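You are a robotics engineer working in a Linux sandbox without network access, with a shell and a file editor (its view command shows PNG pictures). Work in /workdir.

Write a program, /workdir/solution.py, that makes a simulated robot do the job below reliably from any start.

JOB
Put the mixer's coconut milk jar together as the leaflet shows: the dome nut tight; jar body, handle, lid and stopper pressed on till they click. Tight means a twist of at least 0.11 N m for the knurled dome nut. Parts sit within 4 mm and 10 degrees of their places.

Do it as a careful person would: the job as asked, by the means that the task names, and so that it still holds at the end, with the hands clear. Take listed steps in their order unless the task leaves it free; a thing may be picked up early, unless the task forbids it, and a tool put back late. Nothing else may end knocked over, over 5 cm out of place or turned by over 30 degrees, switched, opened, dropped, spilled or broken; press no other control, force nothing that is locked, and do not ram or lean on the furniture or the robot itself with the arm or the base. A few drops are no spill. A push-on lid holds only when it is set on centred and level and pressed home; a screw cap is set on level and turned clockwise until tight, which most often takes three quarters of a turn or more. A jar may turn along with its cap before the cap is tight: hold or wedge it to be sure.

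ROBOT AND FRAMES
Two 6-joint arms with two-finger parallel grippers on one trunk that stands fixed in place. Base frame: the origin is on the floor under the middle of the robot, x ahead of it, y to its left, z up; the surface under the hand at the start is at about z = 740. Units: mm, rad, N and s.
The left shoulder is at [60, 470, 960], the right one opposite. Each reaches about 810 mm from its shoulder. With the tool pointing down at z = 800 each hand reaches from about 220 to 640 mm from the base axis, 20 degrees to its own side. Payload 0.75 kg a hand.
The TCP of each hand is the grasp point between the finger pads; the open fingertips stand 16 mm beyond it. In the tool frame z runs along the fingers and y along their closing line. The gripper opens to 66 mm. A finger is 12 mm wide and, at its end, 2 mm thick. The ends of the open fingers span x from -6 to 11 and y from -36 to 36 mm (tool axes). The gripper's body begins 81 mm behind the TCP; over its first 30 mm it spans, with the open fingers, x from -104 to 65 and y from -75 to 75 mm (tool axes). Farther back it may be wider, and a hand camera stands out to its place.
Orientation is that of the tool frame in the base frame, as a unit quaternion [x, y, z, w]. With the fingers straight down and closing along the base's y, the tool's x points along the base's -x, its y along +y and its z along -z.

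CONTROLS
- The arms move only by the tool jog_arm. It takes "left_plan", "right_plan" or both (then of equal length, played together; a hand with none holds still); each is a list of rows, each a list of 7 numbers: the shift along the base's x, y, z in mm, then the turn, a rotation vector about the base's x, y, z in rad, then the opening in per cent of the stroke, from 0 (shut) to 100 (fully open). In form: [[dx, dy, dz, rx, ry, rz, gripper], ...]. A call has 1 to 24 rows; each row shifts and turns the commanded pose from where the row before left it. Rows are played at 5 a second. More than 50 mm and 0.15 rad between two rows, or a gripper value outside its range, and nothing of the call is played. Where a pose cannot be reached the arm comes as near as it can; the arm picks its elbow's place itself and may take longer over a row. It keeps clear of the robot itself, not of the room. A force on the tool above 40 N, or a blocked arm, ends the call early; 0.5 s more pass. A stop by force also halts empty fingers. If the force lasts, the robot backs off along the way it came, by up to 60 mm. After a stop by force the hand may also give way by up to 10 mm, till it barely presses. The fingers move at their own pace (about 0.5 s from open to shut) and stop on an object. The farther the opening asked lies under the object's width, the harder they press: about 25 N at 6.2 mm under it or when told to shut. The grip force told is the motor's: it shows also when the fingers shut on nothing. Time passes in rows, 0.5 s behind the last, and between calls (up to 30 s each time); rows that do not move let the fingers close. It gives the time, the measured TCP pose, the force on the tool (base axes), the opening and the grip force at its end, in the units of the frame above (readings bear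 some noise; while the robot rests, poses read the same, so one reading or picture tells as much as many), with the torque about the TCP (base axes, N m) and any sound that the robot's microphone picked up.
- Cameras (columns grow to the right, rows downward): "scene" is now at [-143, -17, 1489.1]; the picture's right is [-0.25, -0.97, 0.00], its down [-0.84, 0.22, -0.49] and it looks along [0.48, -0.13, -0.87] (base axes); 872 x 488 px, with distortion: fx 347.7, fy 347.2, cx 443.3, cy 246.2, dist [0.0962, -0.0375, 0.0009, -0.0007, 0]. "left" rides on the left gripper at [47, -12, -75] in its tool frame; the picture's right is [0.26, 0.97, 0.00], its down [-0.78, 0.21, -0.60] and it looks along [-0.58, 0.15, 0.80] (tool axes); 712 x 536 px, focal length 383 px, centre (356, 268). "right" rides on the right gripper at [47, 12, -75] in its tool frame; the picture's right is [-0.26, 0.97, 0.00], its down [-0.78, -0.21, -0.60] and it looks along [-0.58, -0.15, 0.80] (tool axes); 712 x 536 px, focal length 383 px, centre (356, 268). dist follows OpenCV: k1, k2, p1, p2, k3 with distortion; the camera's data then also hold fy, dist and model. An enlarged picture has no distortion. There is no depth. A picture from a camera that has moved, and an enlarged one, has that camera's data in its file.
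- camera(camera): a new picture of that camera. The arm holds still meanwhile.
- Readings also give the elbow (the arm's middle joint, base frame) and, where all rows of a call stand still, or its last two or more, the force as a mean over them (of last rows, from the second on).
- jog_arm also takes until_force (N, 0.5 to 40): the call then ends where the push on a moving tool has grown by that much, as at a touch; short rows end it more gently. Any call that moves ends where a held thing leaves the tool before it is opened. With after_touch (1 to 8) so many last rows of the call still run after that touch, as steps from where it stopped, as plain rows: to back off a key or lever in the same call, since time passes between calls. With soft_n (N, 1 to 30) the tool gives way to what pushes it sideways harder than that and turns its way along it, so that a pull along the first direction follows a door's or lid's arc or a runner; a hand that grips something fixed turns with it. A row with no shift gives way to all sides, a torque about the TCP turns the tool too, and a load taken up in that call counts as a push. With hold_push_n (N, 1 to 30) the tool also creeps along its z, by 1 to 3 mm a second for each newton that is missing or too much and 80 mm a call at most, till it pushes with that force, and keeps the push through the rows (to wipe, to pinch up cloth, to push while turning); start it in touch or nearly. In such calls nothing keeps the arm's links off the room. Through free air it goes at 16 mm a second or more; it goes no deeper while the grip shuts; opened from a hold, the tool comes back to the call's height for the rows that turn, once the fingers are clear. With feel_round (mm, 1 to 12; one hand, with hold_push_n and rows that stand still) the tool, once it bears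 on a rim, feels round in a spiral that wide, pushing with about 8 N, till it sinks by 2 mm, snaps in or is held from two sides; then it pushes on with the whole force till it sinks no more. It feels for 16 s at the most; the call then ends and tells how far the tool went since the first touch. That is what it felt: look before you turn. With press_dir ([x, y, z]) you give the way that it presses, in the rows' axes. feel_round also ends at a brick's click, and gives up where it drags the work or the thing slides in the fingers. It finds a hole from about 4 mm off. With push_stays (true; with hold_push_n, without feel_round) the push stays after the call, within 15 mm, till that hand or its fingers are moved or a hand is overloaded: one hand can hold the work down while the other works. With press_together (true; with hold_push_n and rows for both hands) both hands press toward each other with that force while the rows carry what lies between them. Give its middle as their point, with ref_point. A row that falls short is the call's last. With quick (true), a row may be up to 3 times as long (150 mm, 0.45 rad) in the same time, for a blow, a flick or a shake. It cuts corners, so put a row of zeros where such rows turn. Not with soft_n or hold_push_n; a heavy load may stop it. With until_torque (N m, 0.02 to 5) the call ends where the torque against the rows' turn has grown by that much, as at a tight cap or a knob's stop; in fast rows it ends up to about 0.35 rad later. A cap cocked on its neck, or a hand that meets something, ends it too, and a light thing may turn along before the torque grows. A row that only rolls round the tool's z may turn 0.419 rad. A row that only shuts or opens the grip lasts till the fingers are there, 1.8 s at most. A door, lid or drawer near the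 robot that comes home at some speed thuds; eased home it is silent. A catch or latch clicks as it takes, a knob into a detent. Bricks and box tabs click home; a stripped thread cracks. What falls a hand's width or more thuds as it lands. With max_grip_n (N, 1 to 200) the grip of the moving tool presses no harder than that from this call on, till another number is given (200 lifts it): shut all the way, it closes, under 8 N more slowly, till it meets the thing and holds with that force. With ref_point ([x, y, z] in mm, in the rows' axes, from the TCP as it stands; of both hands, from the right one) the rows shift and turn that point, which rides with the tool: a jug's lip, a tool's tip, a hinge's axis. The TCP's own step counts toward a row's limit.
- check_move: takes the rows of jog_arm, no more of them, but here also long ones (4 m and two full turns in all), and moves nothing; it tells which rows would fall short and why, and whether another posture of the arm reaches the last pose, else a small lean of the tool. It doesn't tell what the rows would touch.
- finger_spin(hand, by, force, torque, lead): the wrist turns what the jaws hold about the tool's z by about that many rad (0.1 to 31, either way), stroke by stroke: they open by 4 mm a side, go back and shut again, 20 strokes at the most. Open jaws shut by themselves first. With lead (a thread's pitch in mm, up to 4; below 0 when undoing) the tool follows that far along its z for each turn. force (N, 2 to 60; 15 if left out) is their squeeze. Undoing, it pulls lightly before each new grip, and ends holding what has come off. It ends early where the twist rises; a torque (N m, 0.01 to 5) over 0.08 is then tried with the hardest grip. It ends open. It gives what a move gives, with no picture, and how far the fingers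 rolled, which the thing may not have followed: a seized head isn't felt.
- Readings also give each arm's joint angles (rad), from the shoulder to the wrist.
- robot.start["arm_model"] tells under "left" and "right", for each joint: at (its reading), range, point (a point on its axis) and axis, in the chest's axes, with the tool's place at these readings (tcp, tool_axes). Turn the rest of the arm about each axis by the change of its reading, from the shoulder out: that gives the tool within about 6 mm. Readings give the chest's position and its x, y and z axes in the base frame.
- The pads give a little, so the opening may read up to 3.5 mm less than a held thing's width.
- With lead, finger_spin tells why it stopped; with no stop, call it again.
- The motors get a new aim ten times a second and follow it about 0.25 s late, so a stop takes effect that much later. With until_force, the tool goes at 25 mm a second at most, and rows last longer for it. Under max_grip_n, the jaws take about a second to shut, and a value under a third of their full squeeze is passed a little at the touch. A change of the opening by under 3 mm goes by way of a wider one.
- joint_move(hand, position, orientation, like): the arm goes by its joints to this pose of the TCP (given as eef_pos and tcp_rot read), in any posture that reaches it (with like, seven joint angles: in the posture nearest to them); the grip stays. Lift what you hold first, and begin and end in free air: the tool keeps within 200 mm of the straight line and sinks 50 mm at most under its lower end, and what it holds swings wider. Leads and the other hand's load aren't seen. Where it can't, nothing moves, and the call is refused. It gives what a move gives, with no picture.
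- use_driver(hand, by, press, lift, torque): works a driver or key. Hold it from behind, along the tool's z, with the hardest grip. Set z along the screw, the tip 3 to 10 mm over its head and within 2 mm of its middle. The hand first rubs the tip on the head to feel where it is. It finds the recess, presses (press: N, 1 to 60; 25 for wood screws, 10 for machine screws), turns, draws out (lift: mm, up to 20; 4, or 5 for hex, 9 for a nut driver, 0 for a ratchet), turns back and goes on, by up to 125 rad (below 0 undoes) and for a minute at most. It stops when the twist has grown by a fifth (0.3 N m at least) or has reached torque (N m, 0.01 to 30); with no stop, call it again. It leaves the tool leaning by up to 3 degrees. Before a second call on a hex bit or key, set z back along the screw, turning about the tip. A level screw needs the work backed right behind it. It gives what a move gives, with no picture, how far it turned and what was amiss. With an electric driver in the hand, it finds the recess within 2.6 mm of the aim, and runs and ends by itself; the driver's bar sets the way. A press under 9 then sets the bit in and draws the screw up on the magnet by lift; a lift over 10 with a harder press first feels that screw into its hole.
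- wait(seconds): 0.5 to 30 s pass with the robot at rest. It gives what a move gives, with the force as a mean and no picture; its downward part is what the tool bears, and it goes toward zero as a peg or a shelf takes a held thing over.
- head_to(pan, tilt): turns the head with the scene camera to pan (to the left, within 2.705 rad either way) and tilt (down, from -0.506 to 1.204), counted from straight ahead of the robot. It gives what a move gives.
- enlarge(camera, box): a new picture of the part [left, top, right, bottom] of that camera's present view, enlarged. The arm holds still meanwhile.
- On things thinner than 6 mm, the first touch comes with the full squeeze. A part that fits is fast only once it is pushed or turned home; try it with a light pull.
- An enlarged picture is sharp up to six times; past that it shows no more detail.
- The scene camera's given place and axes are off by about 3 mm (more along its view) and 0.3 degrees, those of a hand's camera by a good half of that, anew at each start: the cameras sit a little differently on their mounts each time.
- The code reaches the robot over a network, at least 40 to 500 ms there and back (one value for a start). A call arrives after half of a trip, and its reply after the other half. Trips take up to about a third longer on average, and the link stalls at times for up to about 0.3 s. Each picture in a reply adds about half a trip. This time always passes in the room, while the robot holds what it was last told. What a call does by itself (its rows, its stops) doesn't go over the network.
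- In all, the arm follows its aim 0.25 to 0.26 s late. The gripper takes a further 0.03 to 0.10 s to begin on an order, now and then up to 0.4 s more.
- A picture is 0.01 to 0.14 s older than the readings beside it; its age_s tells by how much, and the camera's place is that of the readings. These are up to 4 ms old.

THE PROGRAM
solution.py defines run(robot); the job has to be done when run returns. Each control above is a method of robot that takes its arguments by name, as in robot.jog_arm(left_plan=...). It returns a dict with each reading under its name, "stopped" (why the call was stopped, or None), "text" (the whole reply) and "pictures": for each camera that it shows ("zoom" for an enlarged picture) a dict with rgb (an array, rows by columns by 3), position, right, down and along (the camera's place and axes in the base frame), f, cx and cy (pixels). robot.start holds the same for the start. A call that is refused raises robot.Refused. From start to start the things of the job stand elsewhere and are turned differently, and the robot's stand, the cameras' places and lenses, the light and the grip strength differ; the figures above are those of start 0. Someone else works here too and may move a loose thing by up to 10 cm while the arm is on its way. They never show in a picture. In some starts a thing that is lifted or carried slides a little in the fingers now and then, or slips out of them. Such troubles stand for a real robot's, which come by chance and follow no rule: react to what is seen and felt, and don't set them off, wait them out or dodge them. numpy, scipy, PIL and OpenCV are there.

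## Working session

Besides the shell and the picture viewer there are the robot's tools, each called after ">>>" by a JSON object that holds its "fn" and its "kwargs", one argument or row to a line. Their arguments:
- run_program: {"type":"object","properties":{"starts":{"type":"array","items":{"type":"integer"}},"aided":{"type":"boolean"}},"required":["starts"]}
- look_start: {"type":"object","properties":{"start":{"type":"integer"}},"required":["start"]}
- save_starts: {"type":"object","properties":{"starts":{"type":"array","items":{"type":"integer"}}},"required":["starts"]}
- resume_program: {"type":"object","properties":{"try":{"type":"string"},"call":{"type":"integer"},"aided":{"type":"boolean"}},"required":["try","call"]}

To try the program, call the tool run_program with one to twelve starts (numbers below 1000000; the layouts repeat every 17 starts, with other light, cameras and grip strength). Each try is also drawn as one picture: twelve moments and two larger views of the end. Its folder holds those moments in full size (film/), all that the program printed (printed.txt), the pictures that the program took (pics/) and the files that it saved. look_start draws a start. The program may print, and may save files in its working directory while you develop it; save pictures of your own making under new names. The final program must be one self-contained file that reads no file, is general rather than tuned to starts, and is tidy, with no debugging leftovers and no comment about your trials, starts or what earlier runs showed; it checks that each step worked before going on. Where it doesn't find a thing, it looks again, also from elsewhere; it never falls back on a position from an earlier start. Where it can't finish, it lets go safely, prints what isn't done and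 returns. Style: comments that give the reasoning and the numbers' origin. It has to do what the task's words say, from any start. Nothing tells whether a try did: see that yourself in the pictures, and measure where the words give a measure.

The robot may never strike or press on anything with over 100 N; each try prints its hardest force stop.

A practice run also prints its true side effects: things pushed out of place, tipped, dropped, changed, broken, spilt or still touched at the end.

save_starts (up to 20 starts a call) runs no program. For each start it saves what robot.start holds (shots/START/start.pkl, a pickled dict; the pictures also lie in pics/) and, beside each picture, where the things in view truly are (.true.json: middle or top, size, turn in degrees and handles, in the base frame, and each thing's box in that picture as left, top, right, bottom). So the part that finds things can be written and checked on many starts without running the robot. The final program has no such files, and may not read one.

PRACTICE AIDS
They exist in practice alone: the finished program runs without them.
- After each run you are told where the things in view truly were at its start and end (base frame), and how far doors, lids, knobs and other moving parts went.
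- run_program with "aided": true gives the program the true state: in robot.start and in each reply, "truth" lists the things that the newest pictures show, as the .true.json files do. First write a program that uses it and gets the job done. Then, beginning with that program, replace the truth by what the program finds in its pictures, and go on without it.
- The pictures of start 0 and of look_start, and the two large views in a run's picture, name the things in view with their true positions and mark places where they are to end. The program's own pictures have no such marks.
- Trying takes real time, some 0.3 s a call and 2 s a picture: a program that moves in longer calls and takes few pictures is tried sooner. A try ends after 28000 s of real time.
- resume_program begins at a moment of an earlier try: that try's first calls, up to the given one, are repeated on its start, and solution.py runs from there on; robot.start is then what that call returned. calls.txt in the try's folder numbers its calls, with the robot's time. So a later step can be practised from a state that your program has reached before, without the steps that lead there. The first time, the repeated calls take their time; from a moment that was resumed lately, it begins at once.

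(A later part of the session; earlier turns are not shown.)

>>> {"fn": "run_program", "kwargs": {
  "starts": [0],
  "aided": true
}}

```text
start 0: the program ran to its end; ended at 9 s after 20 calls; force stops 0; side effects: none; picture: runs/004_start0/film.png
truly, at the start (base frame, mm): jar foot middle [456.0, -72.0, 779.0], turned -103.0 degrees; black seal bush middle [328.0, -251.0, 763.0], turned -86.0 degrees; four-armed beater middle [338.0, -380.0, 763.0], turned -86.0 degrees; brass spacer middle [393.0, -246.0, 763.0], turned -86.0 degrees; two-armed beater middle [417.0, -375.0, 763.0], turned -86.0 degrees; red gasket middle [503.0, -367.0, 756.0], turned -108.0 degrees; filter sleeve middle [534.0, 298.0, 801.0], turned 103.0 degrees; knurled dome nut middle [282.0, -247.0, 762.0], turned -24.0 degrees; jar body middle [520.0, 153.0, 804.0], turned -97.0 degrees; jar handle middle [355.0, -30.0, 755.0], turned -164.0 degrees; milk jar lid middle [392.0, 292.0, 767.0], turned -97.0 degrees; white stopper middle [474.0, -250.0, 768.0], turned -171.0 degrees; beater parts board middle [433.0, -318.0, 753.0], turned -86.0 degrees; jar parts board middle [458.0, 217.0, 788.0], turned -97.0 degrees
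truly, at the end (base frame, mm): jar foot middle [456.0, -72.0, 779.0], turned -103.0 degrees; black seal bush middle [328.0, -251.0, 763.0], turned -86.0 degrees; four-armed beater middle [338.0, -380.0, 763.0], turned -86.0 degrees; brass spacer middle [393.0, -246.0, 763.0], turned -86.0 degrees; two-armed beater middle [417.0, -375.0, 763.0], turned -86.0 degrees; red gasket middle [503.0, -367.0, 756.0], turned -108.0 degrees; filter sleeve middle [534.0, 298.0, 801.0], turned 103.0 degrees; knurled dome nut middle [282.0, -247.0, 762.0], turned -24.0 degrees; jar body middle [520.0, 153.0, 804.0], turned -97.0 degrees; jar handle middle [355.0, -30.0, 755.0], turned -164.0 degrees; milk jar lid middle [392.0, 292.0, 767.0], turned -97.0 degrees; white stopper middle [474.0, -250.0, 768.0], turned -171.0 degrees; beater parts board middle [433.0, -318.0, 753.0], turned -86.0 degrees; jar parts board middle [458.0, 217.0, 788.0], turned -97.0 degrees
rip_width: 66.1
left_gripper_force: 0.1
left_joint angles: [0.222, -0.504, 0.0, 2.058, 0.0, 1.597, 0.222]
left_elbow: [-28.9, 488.1, 1249.4]
right_eef_pos: [266.0, -534.2, 1052.6]
right_tcp_rot: [-0.002, 1.0, 0.001, -0.006]
right_contact_force: [-0.3, 0.5, -0.3]
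right_wrist_torque: [0.08, 0.01, -0.08]
right_grip_width: 66.2
right_gripper_force: 0.1
right_joint angles: [-0.3, -0.466, 0.0, 2.044, -0.002, 1.576, -0.305]
right_elbow: [-17.3, -448.2, 1254.0]
left joints allow a turn about the tool's z of: [3.142, -2.793]
right joints allow a turn about the tool's z of: [3.316, -2.618]
chest position: [0.0, 0.1, 959.9]
chest axes: [[1.0, 0.0, 0.0], [0.0, 1.0, 0.0], [0.0, 0.0, 1.0]]
head pan, tilt: [-0.258, 1.054]
dict_keys(['stopped', 'text', 'clock', 'left_eef_pos', 'left_tcp_rot', 'left_contact_force', 'left_wrist_torque', 'left_grip_width', 'left_gripper_force', 'left_joint angles', 'left_elbow', 'right_eef_pos', 'right_tcp_rot', 'right_contact_force', 'right_wrist_torque', 'right_grip_width', 'right_gripper_force', 'right_joint angles', 'right_elbow', "left joints allow a turn about the tool's z of", "right joints allow a turn about the tool's z of", 'chest position', 'chest axes', 'head pan, tilt', 'truth', 'pictures']) dict_keys([])
clock: 4.0
left_eef_pos: [260.1, 425.2, 1056.7]
left_tcp_rot: [0.001, 1.0, 0.001, -0.004]
left_contact_force: [4.4, -3.9, 3.0]
left_wrist_torque: [0.04, -0.11, 0.09]
left_grip_width: 66.1
left_gripper_force: 0.1
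left_joint angles: [0.22, -0.504, 0.0, 2.059, 0.002, 1.597, 0.216]
left_elbow: [-28.9, 488.1, 1249.4]
right_eef_pos: [265.9, -534.4, 1052.6]
right_tcp_rot: [-0.003, 1.0, 0.002, -0.006]
right_contact_force: [-2.1, 1.0, 0.3]
right_wrist_torque: [0.0, 0.04, -0.05]
right_grip_width: 66.2
right_gripper_force: 0.0
right_joint angles: [-0.302, -0.466, 0.0, 2.044, -0.002, 1.576, -0.309]
right_elbow: [-17.3, -448.2, 1254.0]
chest position: [0.0, 0.1, 959.9]
chest axes: [[1.0, 0.0, 0.0], [0.0, 1.0, 0.0], [0.0, 0.0, 1.0]]
head pan, tilt: [0.0, 0.85]
4.12 times; it has an f, cx and cy of its own
{'position': array([-1.2880e+02, -1.0000e-01,  1.5038e+03]), 'right': array([-4.e-04, -1.e+00,  0.e+00]), 'down': array([-7.517e-01,  3.000e-04, -6.595e-01]), 'along': array([ 6.595e-01, -3.000e-04, -7.517e-01]), 'f': 1431.8, 'cx': 356.1, 'cy': 582.1, 'age_s': 0.034} (487, 872, 3)
jar foot
black seal bush
four-armed beater
brass spacer
two-armed beater
red gasket
filter sleeve
knurled dome nut
jar body
jar handle
milk jar lid
white stopper
```

```bash
cd /workdir; ls runs/004_start0/pics; cat runs/004_start0/calls.txt | head -8; cat > mont.py <<'E'
import sys
from PIL import Image, ImageDraw
def mont(files,out,cols=2,scale=1.0):
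    ims=[Image.open(f).convert('RGB') for f in files]
    w=int(max(i.width for i in ims)*scale);h=int(max(i.height for i in ims)*scale)
    rows=(len(ims)+cols-1)//cols
    M=Image.new('RGB',(w*cols,h*rows))
    for k,i in enumerate(ims):
        i=i.resize((int(i.width*scale),int(i.height*scale)),Image.LANCZOS)
        ImageDraw.Draw(i).text((3,3),'/'.join(files[k].split('/')[-3:]),fill=(255,255,0))
        M.paste(i,((k%cols)*w,(k//cols)*h))
    M.save(out)
if __name__=='__main__':
    mont(sys.argv[4:],sys.argv[1],int(sys.argv[2]),float(sys.argv[3]))
E
cd runs/004_start0/pics; z=($(ls *zoom.png)); python3 /workdir/mont.py /workdir/pics/a.png 2 1 ${z[1]} ${z[3]} ${z[2]} ${z[4]};  python3 /workdir/mont.py /workdir/pics/b.png 3 0.7 ${z[@]:5:12}
```

```text
000_left.json
000_left.png
000_right.json
000_right.png
000_scene.json
000_scene.png
003_scene.json
003_scene.png
004_zoom.json
004_zoom.png
005_zoom.json
005_zoom.png
006_zoom.json
006_zoom.png
007_zoom.json
007_zoom.png
008_zoom.json
008_zoom.png
009_zoom.json
009_zoom.png
010_zoom.json
010_zoom.png
011_zoom.json
011_zoom.png
012_zoom.json
012_zoom.png
013_zoom.json
013_zoom.png
014_zoom.json
014_zoom.png
015_zoom.json
015_zoom.png
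016_zoom.json
016_zoom.png
017_zoom.json
017_zoom.png
018_zoom.json
018_zoom.png
019_zoom.json
019_zoom.png
020_zoom.json
020_zoom.png
1 2.6 s jog_arm
2 4.0 s head_to
3 4.1 s camera
4 4.4 s enlarge
5 4.7 s enlarge
6 4.9 s enlarge
7 5.2 s enlarge
8 5.5 s enlarge
```

View /workdir/pics/a.png

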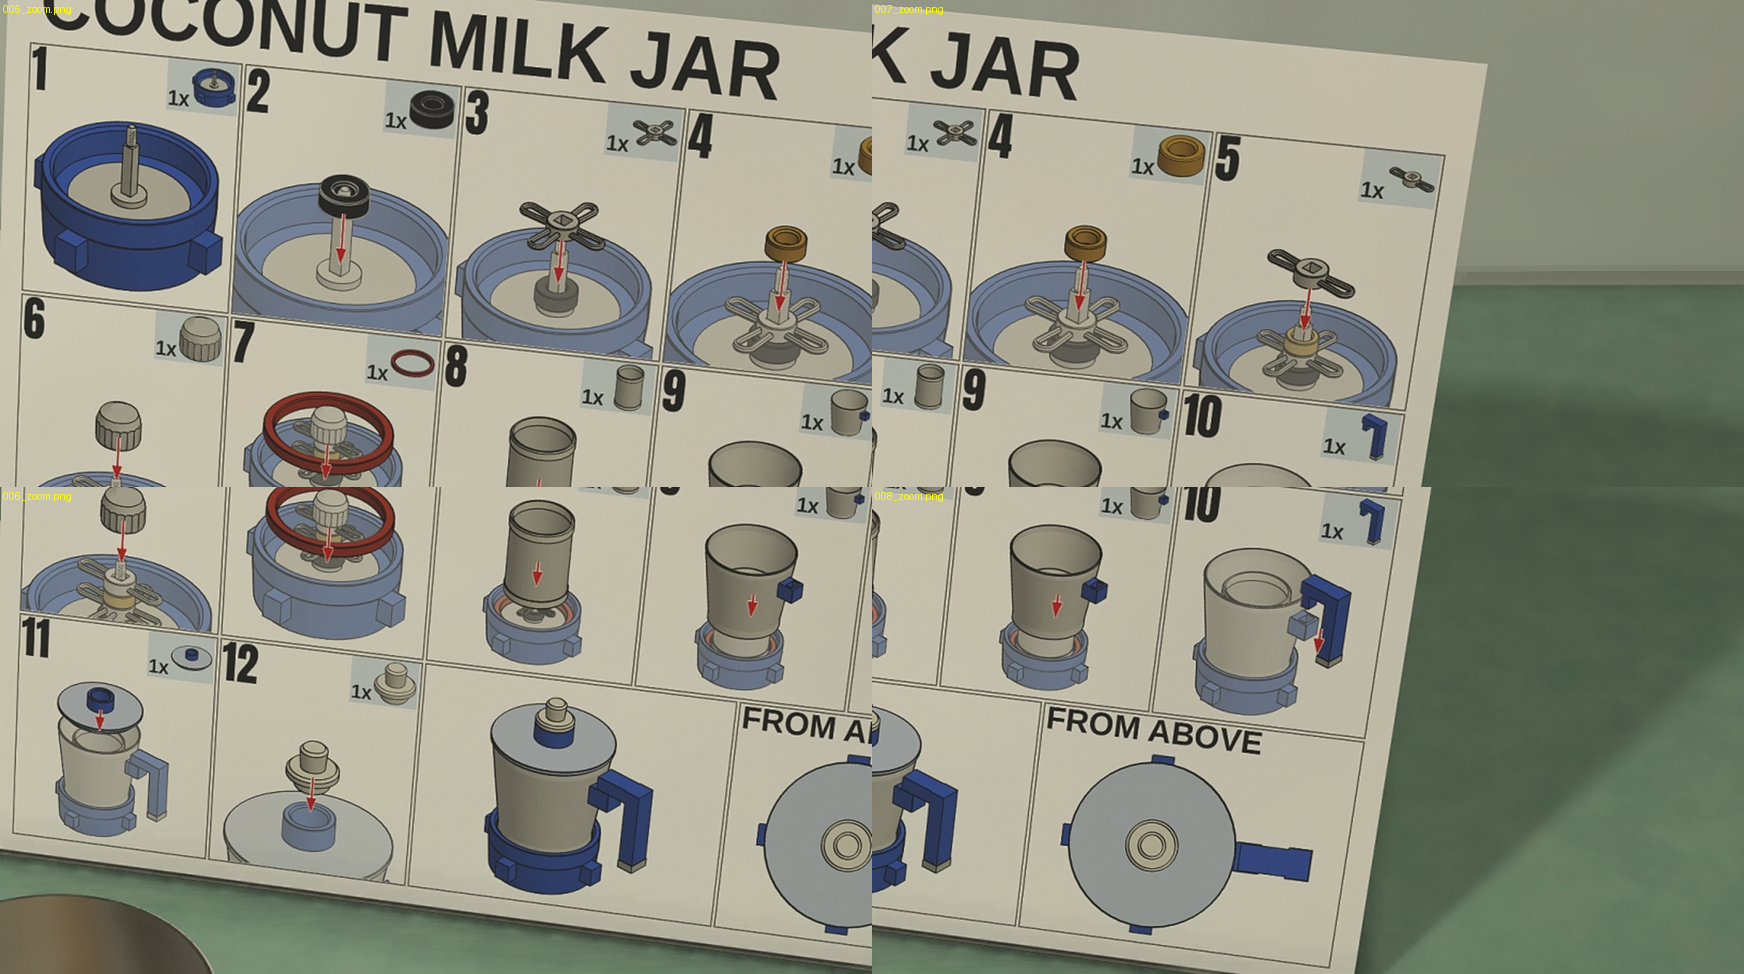

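View /workdir/pics/b.png

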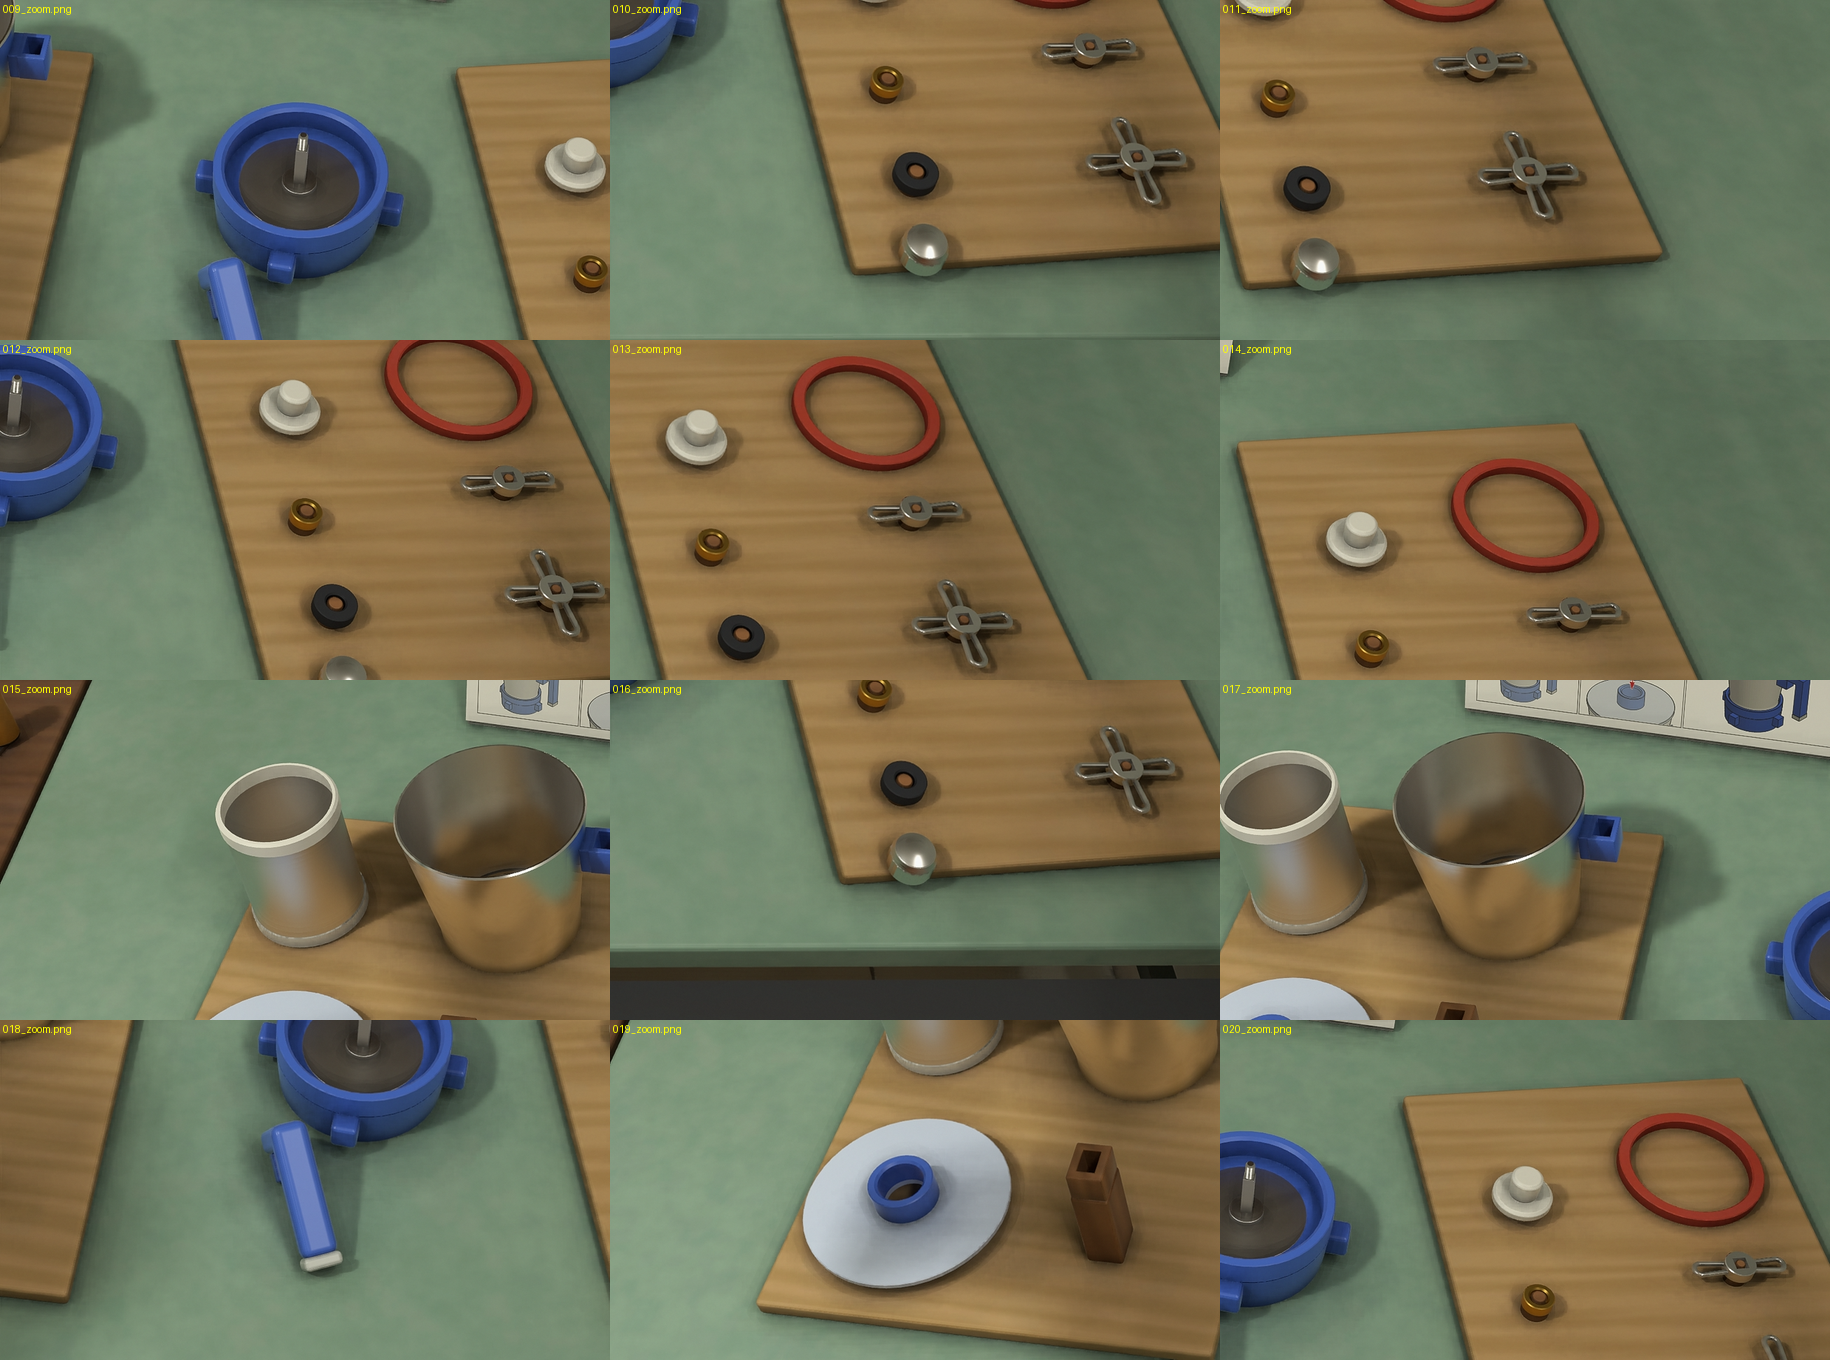

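```bash
mkdir -p /workdir/dev; cd /workdir/dev; cat > base.py <<'E'
import numpy as np, pickle, cv2, time, os
from scipy.spatial.transform import Rotation as Rot
np.set_printoptions(precision=2,suppress=True,linewidth=200)
class Log:
    def __init__(s,robot):
        s.r=robot; s.start=robot.start; s.Refused=robot.Refused; s.log=[('start',{},s.strip(robot.start))]; s.last=robot.start
    def strip(s,d):
        d=dict(d); d['pictures']={c:{k:v for k,v in p.items() if k!='rgb'} for c,p in d.get('pictures',{}).items()}; return d
    def __getattr__(s,n):
        def f(**k):
            r=getattr(s.r,n)(**k); s.log.append((n,k,s.strip(r)))
            if 'left_eef_pos' in r: s.last=r
            return r
        return f
    def save(s): pickle.dump(s.log,open('log.pkl','wb'))
def pose(r,h): return np.array(r[h+'_eef_pos']),Rot.from_quat(r[h+'_tcp_rot'])
DOWN=Rot.from_quat([0,1,0,0])
def ori(yaw=0,lean=0,side=0):
    "yaw about z; lean>0: fingers point outward (away from the camera side)"
    return Rot.from_euler('z',yaw,degrees=True)*Rot.from_euler('y',-lean,degrees=True)*Rot.from_euler('x',side,degrees=True)*DOWN
def jog(rb,h,dp,dr=(0,0,0),g=100,step=30,rs=0.12,still=0,**k):
    dp=np.array(dp,float);dr=np.array(dr,float)
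    n=int(max(1,np.ceil(np.linalg.norm(dp)/step),np.ceil(np.linalg.norm(dr)/rs)))
    rows=[[*map(float,dp/n),*map(float,dr/n),g]]*n+[[0,0,0,0,0,0,g]]*still
    while rows:
        r=rb.jog_arm(**{h+'_plan':rows[:24]},**k); rows=rows[24:]
        if r['stopped']: print('STOP',r['stopped']); break
    return r
def goto(rb,h,p,R,g=100,it=1,**k):
    for i in range(it):
        p0,R0=pose(rb.last,h)
        r=jog(rb,h,np.array(p)-p0,(R*R0.inv()).as_rotvec(),g,**k)
    return r
def show(r,h,tag=''):
    p,R=pose(r,h)
    print(tag,r['clock'],p,np.degrees((R*DOWN.inv()).as_rotvec()),'q',np.array(r[h+'_joint angles'])[[0,1,3,4,5,6]]*1000,'F',np.array(r[h+'_contact_force']),'T',np.array(r[h+'_wrist_torque']),r[h+'_grip_width'],r[h+'_gripper_force'],r['stopped'])
def truth(r): return {t['name']:t for t in r['truth']}
def run(robot):
    rb=Log(robot)
    try: main(rb)
    finally: rb.save()
E
cat > e1.py <<'E'
def main(rb):
    print(os.getcwd(), os.path.exists('/workdir/dev/base.py'))
    t0=time.time()
    jog(rb,'left',[-20,350,0])
    h='right'
    show(goto(rb,h,[400,-150,900],ori(30)),h,'go')
    for i in range(3): show(jog(rb,h,[0,0,0],still=2),h,'still')
    show(rb.wait(seconds=2),h,'wait')
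    for ax in range(3):
        for sg in (1,-1):
            for i in range(10):
                d=np.zeros(3);d[ax]=sg*1.0
                show(jog(rb,h,d),h,'ax%d %+d'%(ax,sg))
    for ax in (0,2):
        for sg in (1,-1):
            for i in range(6):
                d=np.zeros(3);d[ax]=sg*np.radians(0.5)
                show(jog(rb,h,[0,0,0],d),h,'rot%d %+d'%(ax,sg))
    print(time.time()-t0)
    print(rb.check_move(right_plan=[[300,0,0,0,0,0,100]])['text'])
E
cat base.py e1.py > ../solution.py
```

```text
(no output)
```

>>> {"fn": "run_program", "kwargs": {
  "starts": [0],
  "aided": true
}}

```text
start 0: the program ran to its end; ended at 84 s after 91 calls; force stops 0; side effects: none; picture: runs/005_start0/film.png
truly, at the start (base frame, mm): jar foot middle [456.0, -72.0, 779.0], turned -103.0 degrees; black seal bush middle [328.0, -251.0, 763.0], turned -86.0 degrees; four-armed beater middle [338.0, -380.0, 763.0], turned -86.0 degrees; brass spacer middle [393.0, -246.0, 763.0], turned -86.0 degrees; two-armed beater middle [417.0, -375.0, 763.0], turned -86.0 degrees; red gasket middle [503.0, -367.0, 756.0], turned -108.0 degrees; filter sleeve middle [534.0, 298.0, 801.0], turned 103.0 degrees; knurled dome nut middle [282.0, -247.0, 762.0], turned -24.0 degrees; jar body middle [520.0, 153.0, 804.0], turned -97.0 degrees; jar handle middle [355.0, -30.0, 755.0], turned -164.0 degrees; milk jar lid middle [392.0, 292.0, 767.0], turned -97.0 degrees; white stopper middle [474.0, -250.0, 768.0], turned -171.0 degrees; beater parts board middle [433.0, -318.0, 753.0], turned -86.0 degrees; jar parts board middle [458.0, 217.0, 788.0], turned -97.0 degrees
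truly, at the end (base frame, mm): jar foot middle [456.0, -72.0, 779.0], turned -103.0 degrees; black seal bush middle [328.0, -251.0, 763.0], turned -86.0 degrees; four-armed beater middle [338.0, -380.0, 763.0], turned -86.0 degrees; brass spacer middle [393.0, -246.0, 763.0], turned -86.0 degrees; two-armed beater middle [417.0, -375.0, 763.0], turned -86.0 degrees; red gasket middle [503.0, -367.0, 756.0], turned -108.0 degrees; filter sleeve middle [534.0, 298.0, 801.0], turned 103.0 degrees; knurled dome nut middle [282.0, -247.0, 762.0], turned -24.0 degrees; jar body middle [520.0, 153.0, 804.0], turned -97.0 degrees; jar handle middle [355.0, -30.0, 755.0], turned -164.0 degrees; milk jar lid middle [392.0, 292.0, 767.0], turned -97.0 degrees; white stopper middle [474.0, -250.0, 768.0], turned -171.0 degrees; beater parts board middle [433.0, -318.0, 753.0], turned -86.0 degrees; jar parts board middle [458.0, 217.0, 788.0], turned -97.0 degrees; jar leaflet middle [782.0, -4.0, 873.0], turned -101.0 degrees
1499.   44. 1194.  201.] F [-4.3 -3.5 -2.2] T [ 0.07 -0.01  0.07] 66.2 0.0 None
rot0 -1 71.9 [ 398.3 -153.5  896.6] [ 1.74  0.7  30.02] q [ 738.  445. 1496.   33. 1197.  202.] F [-4.4 -4.4 -1.2] T [0.1  0.   0.07] 66.2 0.1 None
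rot0 -1 72.7 [ 398.7 -154.3  898.4] [ 1.28  0.7  29.91] q [ 740.  445. 1491.   26. 1208.  206.] F [-4.1 -6.5 -0.6] T [ 0.09 -0.04  0.04] 66.2 0.1 None
rot0 -1 73.6 [ 399.2 -154.6  899.2] [ 0.93  0.7  29.91] q [ 740.  447. 1487.   23. 1211.  211.] F [-5.8 -6.7 -0.4] T [ 0.06 -0.03  0.08] 66.2 0.2 None
rot2 +1 74.5 [ 398.8 -153.7  899.2] [ 0.81  0.58 30.27] q [ 744.  447. 1484.   17. 1215.  211.] F [-5.1 -6.1  0.1] T [ 0.09 -0.03  0.03] 66.2 0.0 None
rot2 +1 75.4 [ 398.1 -154.2  899.4] [ 0.7   0.81 30.27] q [ 744.  447. 1484.   17. 1220.  209.] F [-4.6 -4.1  0.1] T [-0.03  0.04 -0.07] 66.2 0.0 None
rot2 +1 76.3 [ 398.2 -154.   899.5] [ 0.7   0.81 30.85] q [ 744.  449. 1482.   17. 1220.  197.] F [-6.1 -5.3  0. ] T [ 0.01 -0.08 -0.06] 66.2 0.0 None
rot2 +1 77.1 [ 399.  -153.   899.5] [ 0.81  0.46 31.46] q [ 745.  449. 1482.   17. 1213.  188.] F [-1.6 -2.1  0.3] T [-0.03  0.04 -0.08] 66.2 0.1 None
rot2 +1 78.0 [ 398.6 -153.3  899.5] [ 0.81  0.7  32.05] q [ 745.  449. 1482.   19. 1216.  180.] F [-4.6 -3.4  0.7] T [ 0.02 -0.09 -0.05] 66.2 0.0 None
rot2 +1 78.9 [ 399.2 -152.2  899.4] [ 0.93  0.35 32.41] q [ 745.  449. 1482.   19. 1211.  173.] F [ 0.1 -1.3  0.1] T [ 0.    0.07 -0.01] 66.2 0.0 None
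rot2 -1 79.7 [ 398.  -153.5  899.6] [ 0.7   0.81 32.63] q [ 745.  449. 1482.   19. 1220.  169.] F [-6.  -4.9 -1.5] T [-0.03 -0.09  0.05] 66.2 0.0 None
rot2 -1 80.6 [ 399.  -152.6  899.6] [ 0.93  0.58 32.05] q [ 745.  449. 1482.   19. 1215.  178.] F [-2.3 -2.7 -0.5] T [0.   0.06 0.04] 66.2 0.1 None
rot2 -1 81.5 [ 398.2 -153.2  899.5] [ 0.7   0.7  31.69] q [ 745.  449. 1480.   19. 1220.  185.] F [-5.3 -5.1 -0.6] T [-0.02 -0.11  0.08] 66.2 0.0 None
rot2 -1 82.4 [ 399.3 -152.2  899.7] [ 0.93  0.35 31.21] q [ 745.  449. 1480.   19. 1211.  194.] F [-1.3 -0.8  0. ] T [ 0.03 -0.03  0.06] 66.2 0.1 None
rot2 -1 83.3 [ 399.2 -153.   899.5] [ 0.7   0.46 30.49] q [ 745.  449. 1480.   16. 1216.  208.] F [-5.2 -3.9 -0.3] T [ 0.08 -0.03  0.07] 66.2 0.0 None
rot2 -1 84.2 [ 399.2 -152.1  899.6] [ 0.93  0.46 30.13] q [ 745.  449. 1480.   19. 1213.  213.] F [ 1.4  0.8 -0.3] T [-0.06  0.05  0.08] 66.2 0.0 None
95.52237200737
right hand would fall short: row 1 (row 1: the arm is stretched; short by 145.0 mm and 0.0 rad; no clear posture reaches the last pose from here)
```

```bash
cd /workdir; d=$(ls -d runs/* | tail -1); echo $d; ls $d; cut -c1-150 $d/printed.txt | head -75
```

```text
runs/005_start0
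calls.txt
film
film.png
log.pkl
pics
printed.txt
solution.py
/workdir/runs/005_start0 True
go 5.0 [ 398.5 -149.   904.4] [ 1.16  0.   29.8 ] q [ 750.  443. 1471.   19. 1218.  223.] F [0.6 1.  3.2] T [-0.01  0.03 -0.02] 66.2 0.1 None
still 6.2 [ 398.8 -149.4  902.8] [ 1.04  0.12 29.91] q [ 750.  445. 1475.   17. 1215.  222.] F [-0.6  0.1  2.2] T [-0.01  0.08 -0.03] 66.2 0.1 None
still 7.5 [ 398.7 -149.5  902.6] [ 1.04  0.12 29.91] q [ 750.  445. 1475.   17. 1215.  222.] F [-0.9 -0.2  2.3] T [-0.06  0.05 -0.03] 66.2 0.0 None
still 8.8 [ 398.7 -149.6  902.4] [ 1.04  0.12 29.91] q [ 750.  447. 1475.   17. 1215.  222.] F [-0.2 -0.3  1. ] T [-0.02  0.07  0.01] 66.2 0.0 None
wait 11.4 [ 398.3 -149.7  901.9] [ 1.04  0.12 29.91] q [ 750.  447. 1475.   17. 1215.  222.] F [-1.  -0.4  2.9] T [-0.03  0.08  0.  ] 66.2 0.1 None
ax0 +1 12.3 [ 398.3 -149.7  901.5] [ 1.04  0.12 29.91] q [ 750.  447. 1475.   17. 1215.  222.] F [-2.5 -1.7  1.7] T [ 0.04 -0.01 -0.06] 66.2 0.0 None
ax0 +1 13.2 [ 398.  -150.2  900.1] [ 0.81  0.58 29.91] q [ 750.  450. 1475.   17. 1218.  222.] F [-5.5 -4.  -0.2] T [ 0.05 -0.01 -0.08] 66.2 0.1 None
ax0 +1 14.0 [ 397.9 -150.3  899.6] [ 0.81  0.58 29.91] q [ 750.  452. 1475.   17. 1218.  222.] F [-4.8 -4.2  0.2] T [ 0.01  0.02 -0.06] 66.2 0.0 None
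ax0 +1 14.9 [ 398.9 -150.4  899.5] [ 0.7   0.7  29.91] q [ 749.  456. 1470.   17. 1222.  220.] F [-6.7 -5.4 -0.3] T [ 0.02  0.02 -0.12] 66.2 0.2 None
ax0 +1 15.7 [ 400.6 -150.6  899.4] [ 0.81  0.58 29.91] q [ 745.  457. 1464.   17. 1223.  216.] F [-6.2 -5.4 -0.7] T [ 0.09 -0.02 -0.08] 66.2 0.0 None
ax0 +1 16.6 [ 401.4 -150.9  899.9] [ 0.81  0.58 29.91] q [ 745.  459. 1461.   17. 1225.  216.] F [-6.8 -5.7 -0.7] T [ 0.05 -0.03 -0.1 ] 66.2 0.0 None
ax0 +1 17.4 [ 401.6 -150.8  900. ] [ 0.81  0.58 29.91] q [ 745.  459. 1461.   17. 1225.  216.] F [-6.3 -5.  -0.4] T [ 0.1  -0.03 -0.06] 66.2 0.0 None
ax0 +1 18.3 [ 403.2 -151.   900.3] [ 0.81  0.58 29.91] q [ 742.  463. 1454.   17. 1229.  213.] F [-7.9 -4.6 -1.1] T [ 0.08 -0.04 -0.06] 66.2 0.1 None
ax0 +1 19.2 [ 403.9 -150.7  899.6] [ 0.7   0.7  29.91] q [ 742.  466. 1452.   17. 1229.  213.] F [-6.2 -6.  -1.1] T [ 0.05  0.   -0.08] 66.2 0.1 None
ax0 +1 20.0 [ 404.8 -150.3  900.3] [ 0.81  0.58 29.91] q [ 740.  468. 1447.   17. 1232.  211.] F [-6.5 -5.9 -0.5] T [ 0.05 -0.03 -0.05] 66.2 0.0 None
ax0 -1 20.9 [ 404.9 -150.2  900.3] [ 0.81  0.58 29.91] q [ 740.  468. 1447.   17. 1232.  211.] F [-4.5 -3.4 -0.9] T [ 0.04 -0.01 -0.11] 66.2 0.1 None
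ax0 -1 21.8 [ 405.  -150.2  900.4] [ 0.81  0.58 29.91] q [ 740.  468. 1445.   17. 1232.  211.] F [-2.1 -1.3 -0.2] T [ 0.04  0.03 -0.03] 66.2 0.1 None
ax0 -1 22.6 [ 405.2 -150.1  900.3] [ 0.81  0.46 29.91] q [ 740.  468. 1447.   17. 1230.  211.] F [1.6 1.6 1.1] T [-0.03  0.07 -0.04] 66.2 0.0 None
ax0 -1 23.5 [ 405.3 -150.1  900.3] [ 0.81  0.46 29.91] q [ 740.  468. 1447.   17. 1229.  211.] F [2.9 3.2 0.5] T [-0.05  0.08  0.  ] 66.2 0.1 None
ax0 -1 24.3 [ 405.3 -150.2  900.2] [ 0.81  0.46 29.91] q [ 740.  468. 1447.   17. 1229.  211.] F [2.8 2.4 1.3] T [-0.05  0.04 -0.03] 66.2 0.0 None
ax0 -1 25.2 [ 404.9 -150.9  899.1] [ 0.81  0.46 29.91] q [ 740.  468. 1450.   17. 1227.  211.] F [4.6 3.5 0.3] T [-0.03  0.06  0.05] 66.2 0.0 None
ax0 -1 26.1 [ 403.7 -151.5  897.4] [ 0.58  0.81 29.91] q [ 740.  468. 1457.   17. 1225.  211.] F [5.6 5.1 0. ] T [-0.01  0.06  0.07] 66.2 0.1 None
ax0 -1 26.9 [ 403.1 -152.2  896.4] [ 0.58  0.81 29.8 ] q [ 740.  468. 1461.   17. 1222.  213.] F [5.6 3.6 0.7] T [-0.03  0.07  0.07] 66.2 0.0 None
ax0 -1 27.8 [ 401.5 -152.1  894.5] [ 0.58  0.93 29.8 ] q [ 744.  468. 1468.   17. 1218.  215.] F [7.1 6.1 0.3] T [-0.07  0.06  0.04] 66.2 0.1 None
ax0 -1 28.6 [ 400.7 -152.9  893.6] [ 0.46  1.04 29.8 ] q [ 744.  466. 1471.   17. 1216.  215.] F [ 7.9  5.9 -0.5] T [-0.02  0.08  0.05] 66.2 0.0 None
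ax1 +1 29.5 [ 400.4 -152.6  893.6] [ 0.46  1.04 29.8 ] q [ 744.  466. 1471.   17. 1216.  216.] F [ 3.4  2.3 -1.8] T [ 0.06 -0.02  0.04] 66.2 0.1 None
ax1 +1 30.4 [ 399.4 -151.7  893.7] [ 0.46  1.16 29.8 ] q [ 745.  466. 1471.   17. 1218.  218.] F [ 0.6 -0.5 -2.1] T [ 0.07 -0.05  0.04] 66.2 0.0 None
ax1 +1 31.2 [ 398.2 -151.1  894. ] [ 0.35  1.28 29.8 ] q [ 749.  466. 1471.   17. 1220.  222.] F [-0.2 -2.1 -1.7] T [0.05 0.   0.04] 66.2 0.1 None
ax1 +1 32.1 [ 398.3 -151.   894.2] [ 0.46  1.16 29.8 ] q [ 749.  466. 1471.   17. 1220.  222.] F [-0.6 -0.5 -3. ] T [ 0.08 -0.04  0.05] 66.2 0.1 None
ax1 +1 33.0 [ 398.1 -149.7  894.7] [ 0.46  1.16 29.8 ] q [ 752.  466. 1468.   17. 1222.  225.] F [-3.6 -3.6 -2.4] T [ 0.1  -0.05  0.05] 66.2 0.0 None
ax1 +1 33.8 [ 398.9 -148.8  896.8] [ 0.46  0.93 29.8 ] q [ 752.  466. 1461.   17. 1225.  225.] F [-4.2 -4.4 -1.9] T [ 0.08 -0.03  0.09] 66.2 0.1 None
ax1 +1 34.7 [ 398.5 -148.   896.9] [ 0.58  1.04 29.8 ] q [ 754.  466. 1461.   17. 1225.  227.] F [-3.8 -4.1 -1.2] T [ 0.09 -0.03  0.03] 66.2 0.0 None
ax1 +1 35.5 [ 398.1 -146.5  898.1] [ 0.58  0.93 29.8 ] q [ 757.  466. 1457.   17. 1227.  230.] F [-5.5 -5.8 -1.5] T [0.01 0.07 0.06] 66.2 0.1 None
ax1 +1 36.4 [ 398.8 -145.7  898.8] [ 0.7  0.7 29.8] q [ 757.  466. 1454.   17. 1227.  230.] F [-6.1 -7.  -0.3] T [-0.02  0.05  0.06] 66.2 0.0 None
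ax1 +1 37.3 [ 398.8 -143.7  899.1] [ 0.7   0.58 29.8 ] q [ 759.  469. 1447.   17. 1229.  232.] F [-6.2 -5.8 -1. ] T [ 0.07 -0.03  0.04] 66.2 0.0 None
ax1 -1 38.1 [ 398.9 -143.6  899.1] [ 0.7   0.58 29.8 ] q [ 759.  469. 1447.   17. 1229.  232.] F [-3.4 -3.2  0.1] T [0.02 0.04 0.02] 66.2 0.1 None
ax1 -1 39.0 [ 398.9 -143.5  899.2] [ 0.7   0.58 29.8 ] q [ 759.  469. 1447.   17. 1229.  232.] F [-0.3 -2.  -0.1] T [-0.03  0.06  0.02] 66.2 0.0 None
ax1 -1 39.9 [ 399.  -143.4  899.1] [ 0.7   0.46 29.8 ] q [ 759.  469. 1447.   17. 1229.  232.] F [0.6 0.2 0.5] T [ 0.01  0.07 -0.02] 66.2 0.0 None
ax1 -1 40.7 [ 399.1 -143.3  899.1] [ 0.81  0.58 29.8 ] q [ 759.  469. 1447.   17. 1227.  232.] F [3.3 2.8 0.2] T [ 0.01  0.1  -0.03] 66.2 0.0 None
ax1 -1 41.6 [ 398.8 -143.9  898.5] [ 0.81  0.58 29.8 ] q [ 759.  469. 1449.   17. 1225.  232.] F [3.7 4.6 1.9] T [-0.03  0.09 -0.05] 66.2 0.0 None
ax1 -1 42.5 [ 398.5 -144.6  897.3] [ 0.7   0.7  29.91] q [ 759.  469. 1454.   17. 1225.  230.] F [4.3 4.6 1.1] T [-0.01  0.06 -0.04] 66.2 0.1 None
ax1 -1 43.4 [ 397.4 -145.2  896. ] [ 0.58  0.81 29.91] q [ 759.  469. 1459.   17. 1222.  230.] F [ 5.7  6.3 -0.7] T [-0.02  0.08 -0.07] 66.2 0.1 None
ax1 -1 44.2 [ 397.9 -146.5  895.4] [ 0.58  0.93 29.91] q [ 757.  469. 1463.   17. 1220.  229.] F [5.4 6.5 0.3] T [-0.02  0.06 -0.06] 66.2 0.0 None
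ax1 -1 45.1 [ 397.9 -147.8  894.3] [ 0.46  0.93 29.91] q [ 756.  469. 1464.   17. 1218.  225.] F [ 5.7  6.9 -0.6] T [-0.01  0.04 -0.08] 66.2 0.0 None
ax1 -1 45.9 [ 398.1 -148.1  894.2] [ 0.46  0.93 29.91] q [ 754.  469. 1466.   17. 1218.  225.] F [5.4 5.9 0. ] T [-0.05  0.06 -0.06] 66.2 0.2 None
ax2 +1 46.8 [ 398.3 -148.4  894.3] [ 0.46  0.93 29.91] q [ 754.  468. 1466.   17. 1218.  225.] F [ 6.7  6.8 -1. ] T [ 0.07 -0.02 -0.06] 66.2 0.0 None
ax2 +1 47.7 [ 398.  -148.9  895.2] [ 0.46  1.04 29.91] q [ 752.  466. 1466.   17. 1220.  225.] F [ 6.2  6.2 -1. ] T [ 0.04 -0.01 -0.06] 66.2 0.0 None
ax2 +1 48.5 [ 397.6 -149.4  895.2] [ 0.46  1.16 29.91] q [ 752.  466. 1466.   17. 1223.  223.] F [ 3.9  5.4 -2.1] T [ 0.04 -0.07 -0.02] 66.2 0.0 None
ax2 +1 49.4 [ 397.4 -149.5  896. ] [ 0.46  1.16 29.91] q [ 752.  464. 1468.   17. 1225.  223.] F [ 5.2  5.5 -2.1] T [ 0.07 -0.06 -0.06] 66.2 0.0 None
ax2 +1 50.3 [ 397.2 -149.8  896.9] [ 0.46  1.16 29.91] q [ 752.  463. 1468.   17. 1227.  223.] F [ 5.2  5.1 -2.1] T [ 0.04  0.   -0.07] 66.2 0.1 None
ax2 +1 51.1 [ 396.7 -150.3  898.4] [ 0.35  1.28 29.91] q [ 752.  459. 1468.   17. 1232.  223.] F [ 4.5  5.1 -2.7] T [ 0.06 -0.03 -0.03] 66.2 0.0 None
ax2 +1 52.0 [ 396.4 -150.6  898.6] [ 0.23  1.28 29.91] q [ 752.  459. 1468.   17. 1234.  223.] F [ 1.2  2.3 -3. ] T [ 0.08 -0.03 -0.06] 66.2 0.0 None
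ax2 +1 52.9 [ 396.1 -150.8  898.8] [ 0.23  1.39 29.91] q [ 752.  459. 1468.   17. 1236.  223.] F [ 1.1  2.6 -2.6] T [ 0.07 -0.03 -0.05] 66.2 0.1 None
ax2 +1 53.7 [ 395.9 -151.   899. ] [ 0.23  1.51 29.91] q [ 752.  457. 1468.   17. 1237.  223.] F [ 1.9  1.1 -2.8] T [ 0.09 -0.05 -0.05] 66.2 0.1 None
ax2 +1 54.6 [ 395.8 -151.5  899.6] [ 0.23  1.62 29.91] q [ 752.  457. 1466.   17. 1241.  223.] F [ 1.1  1.4 -3.8] T [ 0.07 -0.02 -0.03] 66.2 0.1 None
ax2 -1 55.5 [ 395.9 -151.5  899.8] [ 0.23  1.51 29.91] q [ 752.  457. 1466.   17. 1241.  223.] F [ 1.   1.2 -2. ] T [ 0.03 -0.03 -0.01] 66.2 0.0 None
ax2 -1 56.3 [ 396.4 -150.9  899.8] [ 0.23  1.39 29.91] q [ 752.  457. 1466.   17. 1239.  223.] F [ 2.6  4.3 -1.2] T [-0.05  0.08 -0.02] 66.2 0.2 None
ax2 -1 57.2 [ 396.6 -150.8  900. ] [ 0.35  1.39 29.91] q [ 752.  456. 1466.   17. 1237.  223.] F [ 1.5  1.9 -1.3] T [-0.03  0.03 -0.04] 66.2 0.0 None
ax2 -1 58.0 [ 396.7 -150.7  900.1] [ 0.46  1.28 29.91] q [ 752.  456. 1466.   17. 1237.  223.] F [ 1.5  1.8 -0.8] T [-0.03  0.08 -0.07] 66.2 0.1 None
ax2 -1 58.9 [ 397.3 -150.3  900.4] [ 0.46  1.04 29.91] q [ 752.  456. 1466.   17. 1232.  223.] F [ 1.2  1.5 -0.5] T [-0.02  0.04 -0.05] 66.2 0.1 None
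ax2 -1 59.8 [ 397.7 -150.   900.5] [ 0.58  0.93 29.91] q [ 752.  456. 1466.   17. 1230.  223.] F [ 1.8  2.8 -0.6] T [-0.05  0.08 -0.06] 66.2 0.0 None
ax2 -1 60.6 [ 398.3 -149.5  900.7] [ 0.7   0.7  29.91] q [ 752.  456. 1466.   17. 1227.  223.] F [4.1 4.7 0.5] T [-0.06  0.07 -0.04] 66.2 0.1 None
ax2 -1 61.5 [ 398.4 -149.4  900.3] [ 0.7   0.58 29.91] q [ 752.  456. 1468.   17. 1223.  223.] F [3.3 4.4 0. ] T [-0.05  0.05 -0.05] 66.2 0.0 None
ax2 -1 62.4 [ 398.5 -149.5  900.2] [ 0.7   0.58 29.91] q [ 752.  456. 1468.   17. 1222.  223.] F [3.1 3.7 1.5] T [-0.06  0.07 -0.08] 66.2 0.0 None
ax2 -1 63.2 [ 398.3 -149.5  898.9] [ 0.7   0.46 29.91] q [ 752.  456. 1471.   17. 1218.  223.] F [3.7 4.3 1.1] T [-0.07  0.04 -0.05] 66.2 0.1 None
rot0 +1 64.1 [ 398.8 -148.7  899.1] [ 1.04  0.35 30.02] q [ 750.  456. 1471.   21. 1213.  218.] F [2.5 2.3 0.6] T [-0.12  0.03 -0.04] 66.2 0.1 None
rot0 +1 65.0 [ 397.9 -148.7  897. ] [ 1.39  0.46 30.13] q [ 749.  456. 1480.   26. 1204.  215.] F [4.5 5.  0.2] T [-0.1   0.06 -0.08] 66.2 0.2 None
rot0 +1 65.8 [ 398.5 -148.5  895.7] [ 1.97  0.35 30.13] q [ 745.  454. 1485.   37. 1196.  206.] F [5.8 5.1 0.7] T [-0.09  0.04 -0.05] 66.2 0.1 None
rot0 +1 66.7 [ 398.  -149.3  893.4] [ 2.2   0.35 30.27] q [ 744.  452. 1496.   38. 1182.  202.] F [ 6.5  7.7 -1.1] T [-0.08  0.06 -0.05] 66.2 0.1 None
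rot0 +1 67.5 [ 398.1 -148.8  893.5] [ 2.67  0.35 30.15] q [ 740.  452. 1496.   51. 1180.  194.] F [ 6.   5.9 -1.3] T [-0.11  0.04 -0.03] 66.2 0.0 None
rot0 +1 68.4 [ 398.1 -149.   894.2] [ 3.13  0.23 30.15] q [ 740.  447. 1504.   52. 1171.  194.] F [ 6.4  6.7 -0.7] T [-0.07  0.    0.06] 66.2 0.1 None
rot0 -1 69.3 [ 398.  -149.1  894.2] [ 3.13  0.23 30.15] q [ 738.  445. 1504.   52. 1171.  194.] F [ 2.   2.8 -0.9] T [ 0.06 -0.06 -0.05] 66.2 0.0 None
rot0 -1 70.1 [ 397.  -151.   894.3] [ 2.55  0.58 30.15] q [ 738.  445. 1504.   47. 1182.  192.] F [-1.8 -1.6 -2.4] T [ 0.09 -0.01 -0.04] 66.2 0.0 None
rot0 -1 71.0 [ 396.9 -152.3  895.9] [ 2.2   0.93 29.9 ] q [ 738.  445. 1499.   44. 1194.  201.] F [-4.3 -3.5 -2.2] T [ 0.07 -0.01  0.07] 66.2 0.0 None
```

```bash
cd /workdir/dev; cat >> base.py <<'E'
CAM={'right':(np.array([47,12,-75.]),np.array([-0.58,-0.15,0.80])),'left':(np.array([47,-12,-75.]),np.array([-0.58,0.15,0.80]))}
def proj(p,X):
    d=np.array(X,float)-p['position']; x=d@p['right']/(d@p['along']); y=d@p['down']/(d@p['along'])
    if 'dist' in p:
        k=p['dist']; r2=x*x+y*y; s=1+k[0]*r2+k[1]*r2*r2; x*=s;y*=s
    return p['f']*x+p['cx'],p['f']*y+p['cy']
def view(rb,h,P,yaw,lean,d,half,safe=930):
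    R=ori(yaw,lean); c,a=CAM[h]
    u=-c/np.linalg.norm(c)
    tcp=np.array(P,float)-R.apply(u)*(d-np.linalg.norm(c))
    p0,R0=pose(rb.last,h)
    if np.linalg.norm(p0[:2]-tcp[:2])>30:
        if p0[2]<safe-10: goto(rb,h,[p0[0],p0[1],safe],R0)
        goto(rb,h,[tcp[0],tcp[1],max(safe,tcp[2])],R)
    goto(rb,h,tcp,R)
    p=rb.camera(camera=h)['pictures'][h]
    u,v=proj(p,P)
    b=[int(max(0,u-half*1.33)),int(max(0,v-half)),int(min(712,u+half*1.33)),int(min(536,v+half))]
    rb.enlarge(camera=h,box=b)
    print(len(rb.log)-1,h,P,yaw,lean,tcp,pose(rb.last,h)[0])
E
cat > e2.py <<'E'
def main(rb):
    T={k:np.array(t['centre']) for k,t in truth(rb.start).items()}
    jog(rb,'left',[-20,350,0])
    h='right'
    view(rb,h,T['jar foot']+[0,0,15],45,-25,190,150)
    view(rb,h,T['jar foot']+[0,0,20],45,0,140,110)
    view(rb,h,T['jar foot']+[0,0,5],70,35,190,150)
    view(rb,h,T['white stopper'],30,-20,140,100)
    view(rb,h,T['white stopper'],70,38,150,100)
    view(rb,h,T['red gasket'],0,-20,170,150)
    view(rb,h,T['two-armed beater'],0,-20,130,110)
    view(rb,h,T['four-armed beater'],0,-20,130,110)
    view(rb,h,T['four-armed beater'],30,25,130,110)
    view(rb,h,T['brass spacer'],30,-20,125,80)
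    view(rb,h,T['brass spacer'],40,25,130,80)
    view(rb,h,T['black seal bush'],30,-20,125,80)
    view(rb,h,T['knurled dome nut'],30,-20,125,80)
    view(rb,h,T['knurled dome nut'],60,35,140,80)
    view(rb,h,T['jar handle'],60,-20,170,150)
    view(rb,h,T['jar handle'],90,25,170,150)
    goto(rb,h,[300,-200,950],ori(30));goto(rb,h,[280,-450,1000],ori(0))
    h='left'
    view(rb,h,T['milk jar lid'],-20,-20,200,170,safe=960)
    view(rb,h,T['milk jar lid'],-20,35,190,170,safe=960)
    view(rb,h,T['filter sleeve']+[0,0,40],-20,-20,160,150,safe=960)
    view(rb,h,T['jar body']+[0,0,40],-35,-15,200,170,safe=960)
    view(rb,h,T['jar body']+[-8,-60,30],-35,0,170,100,safe=960)
    view(rb,h,T['jar handle'],-60,10,260,130,safe=960)
E
cat base.py e2.py > ../solution.py
```

```text
(no output)
```

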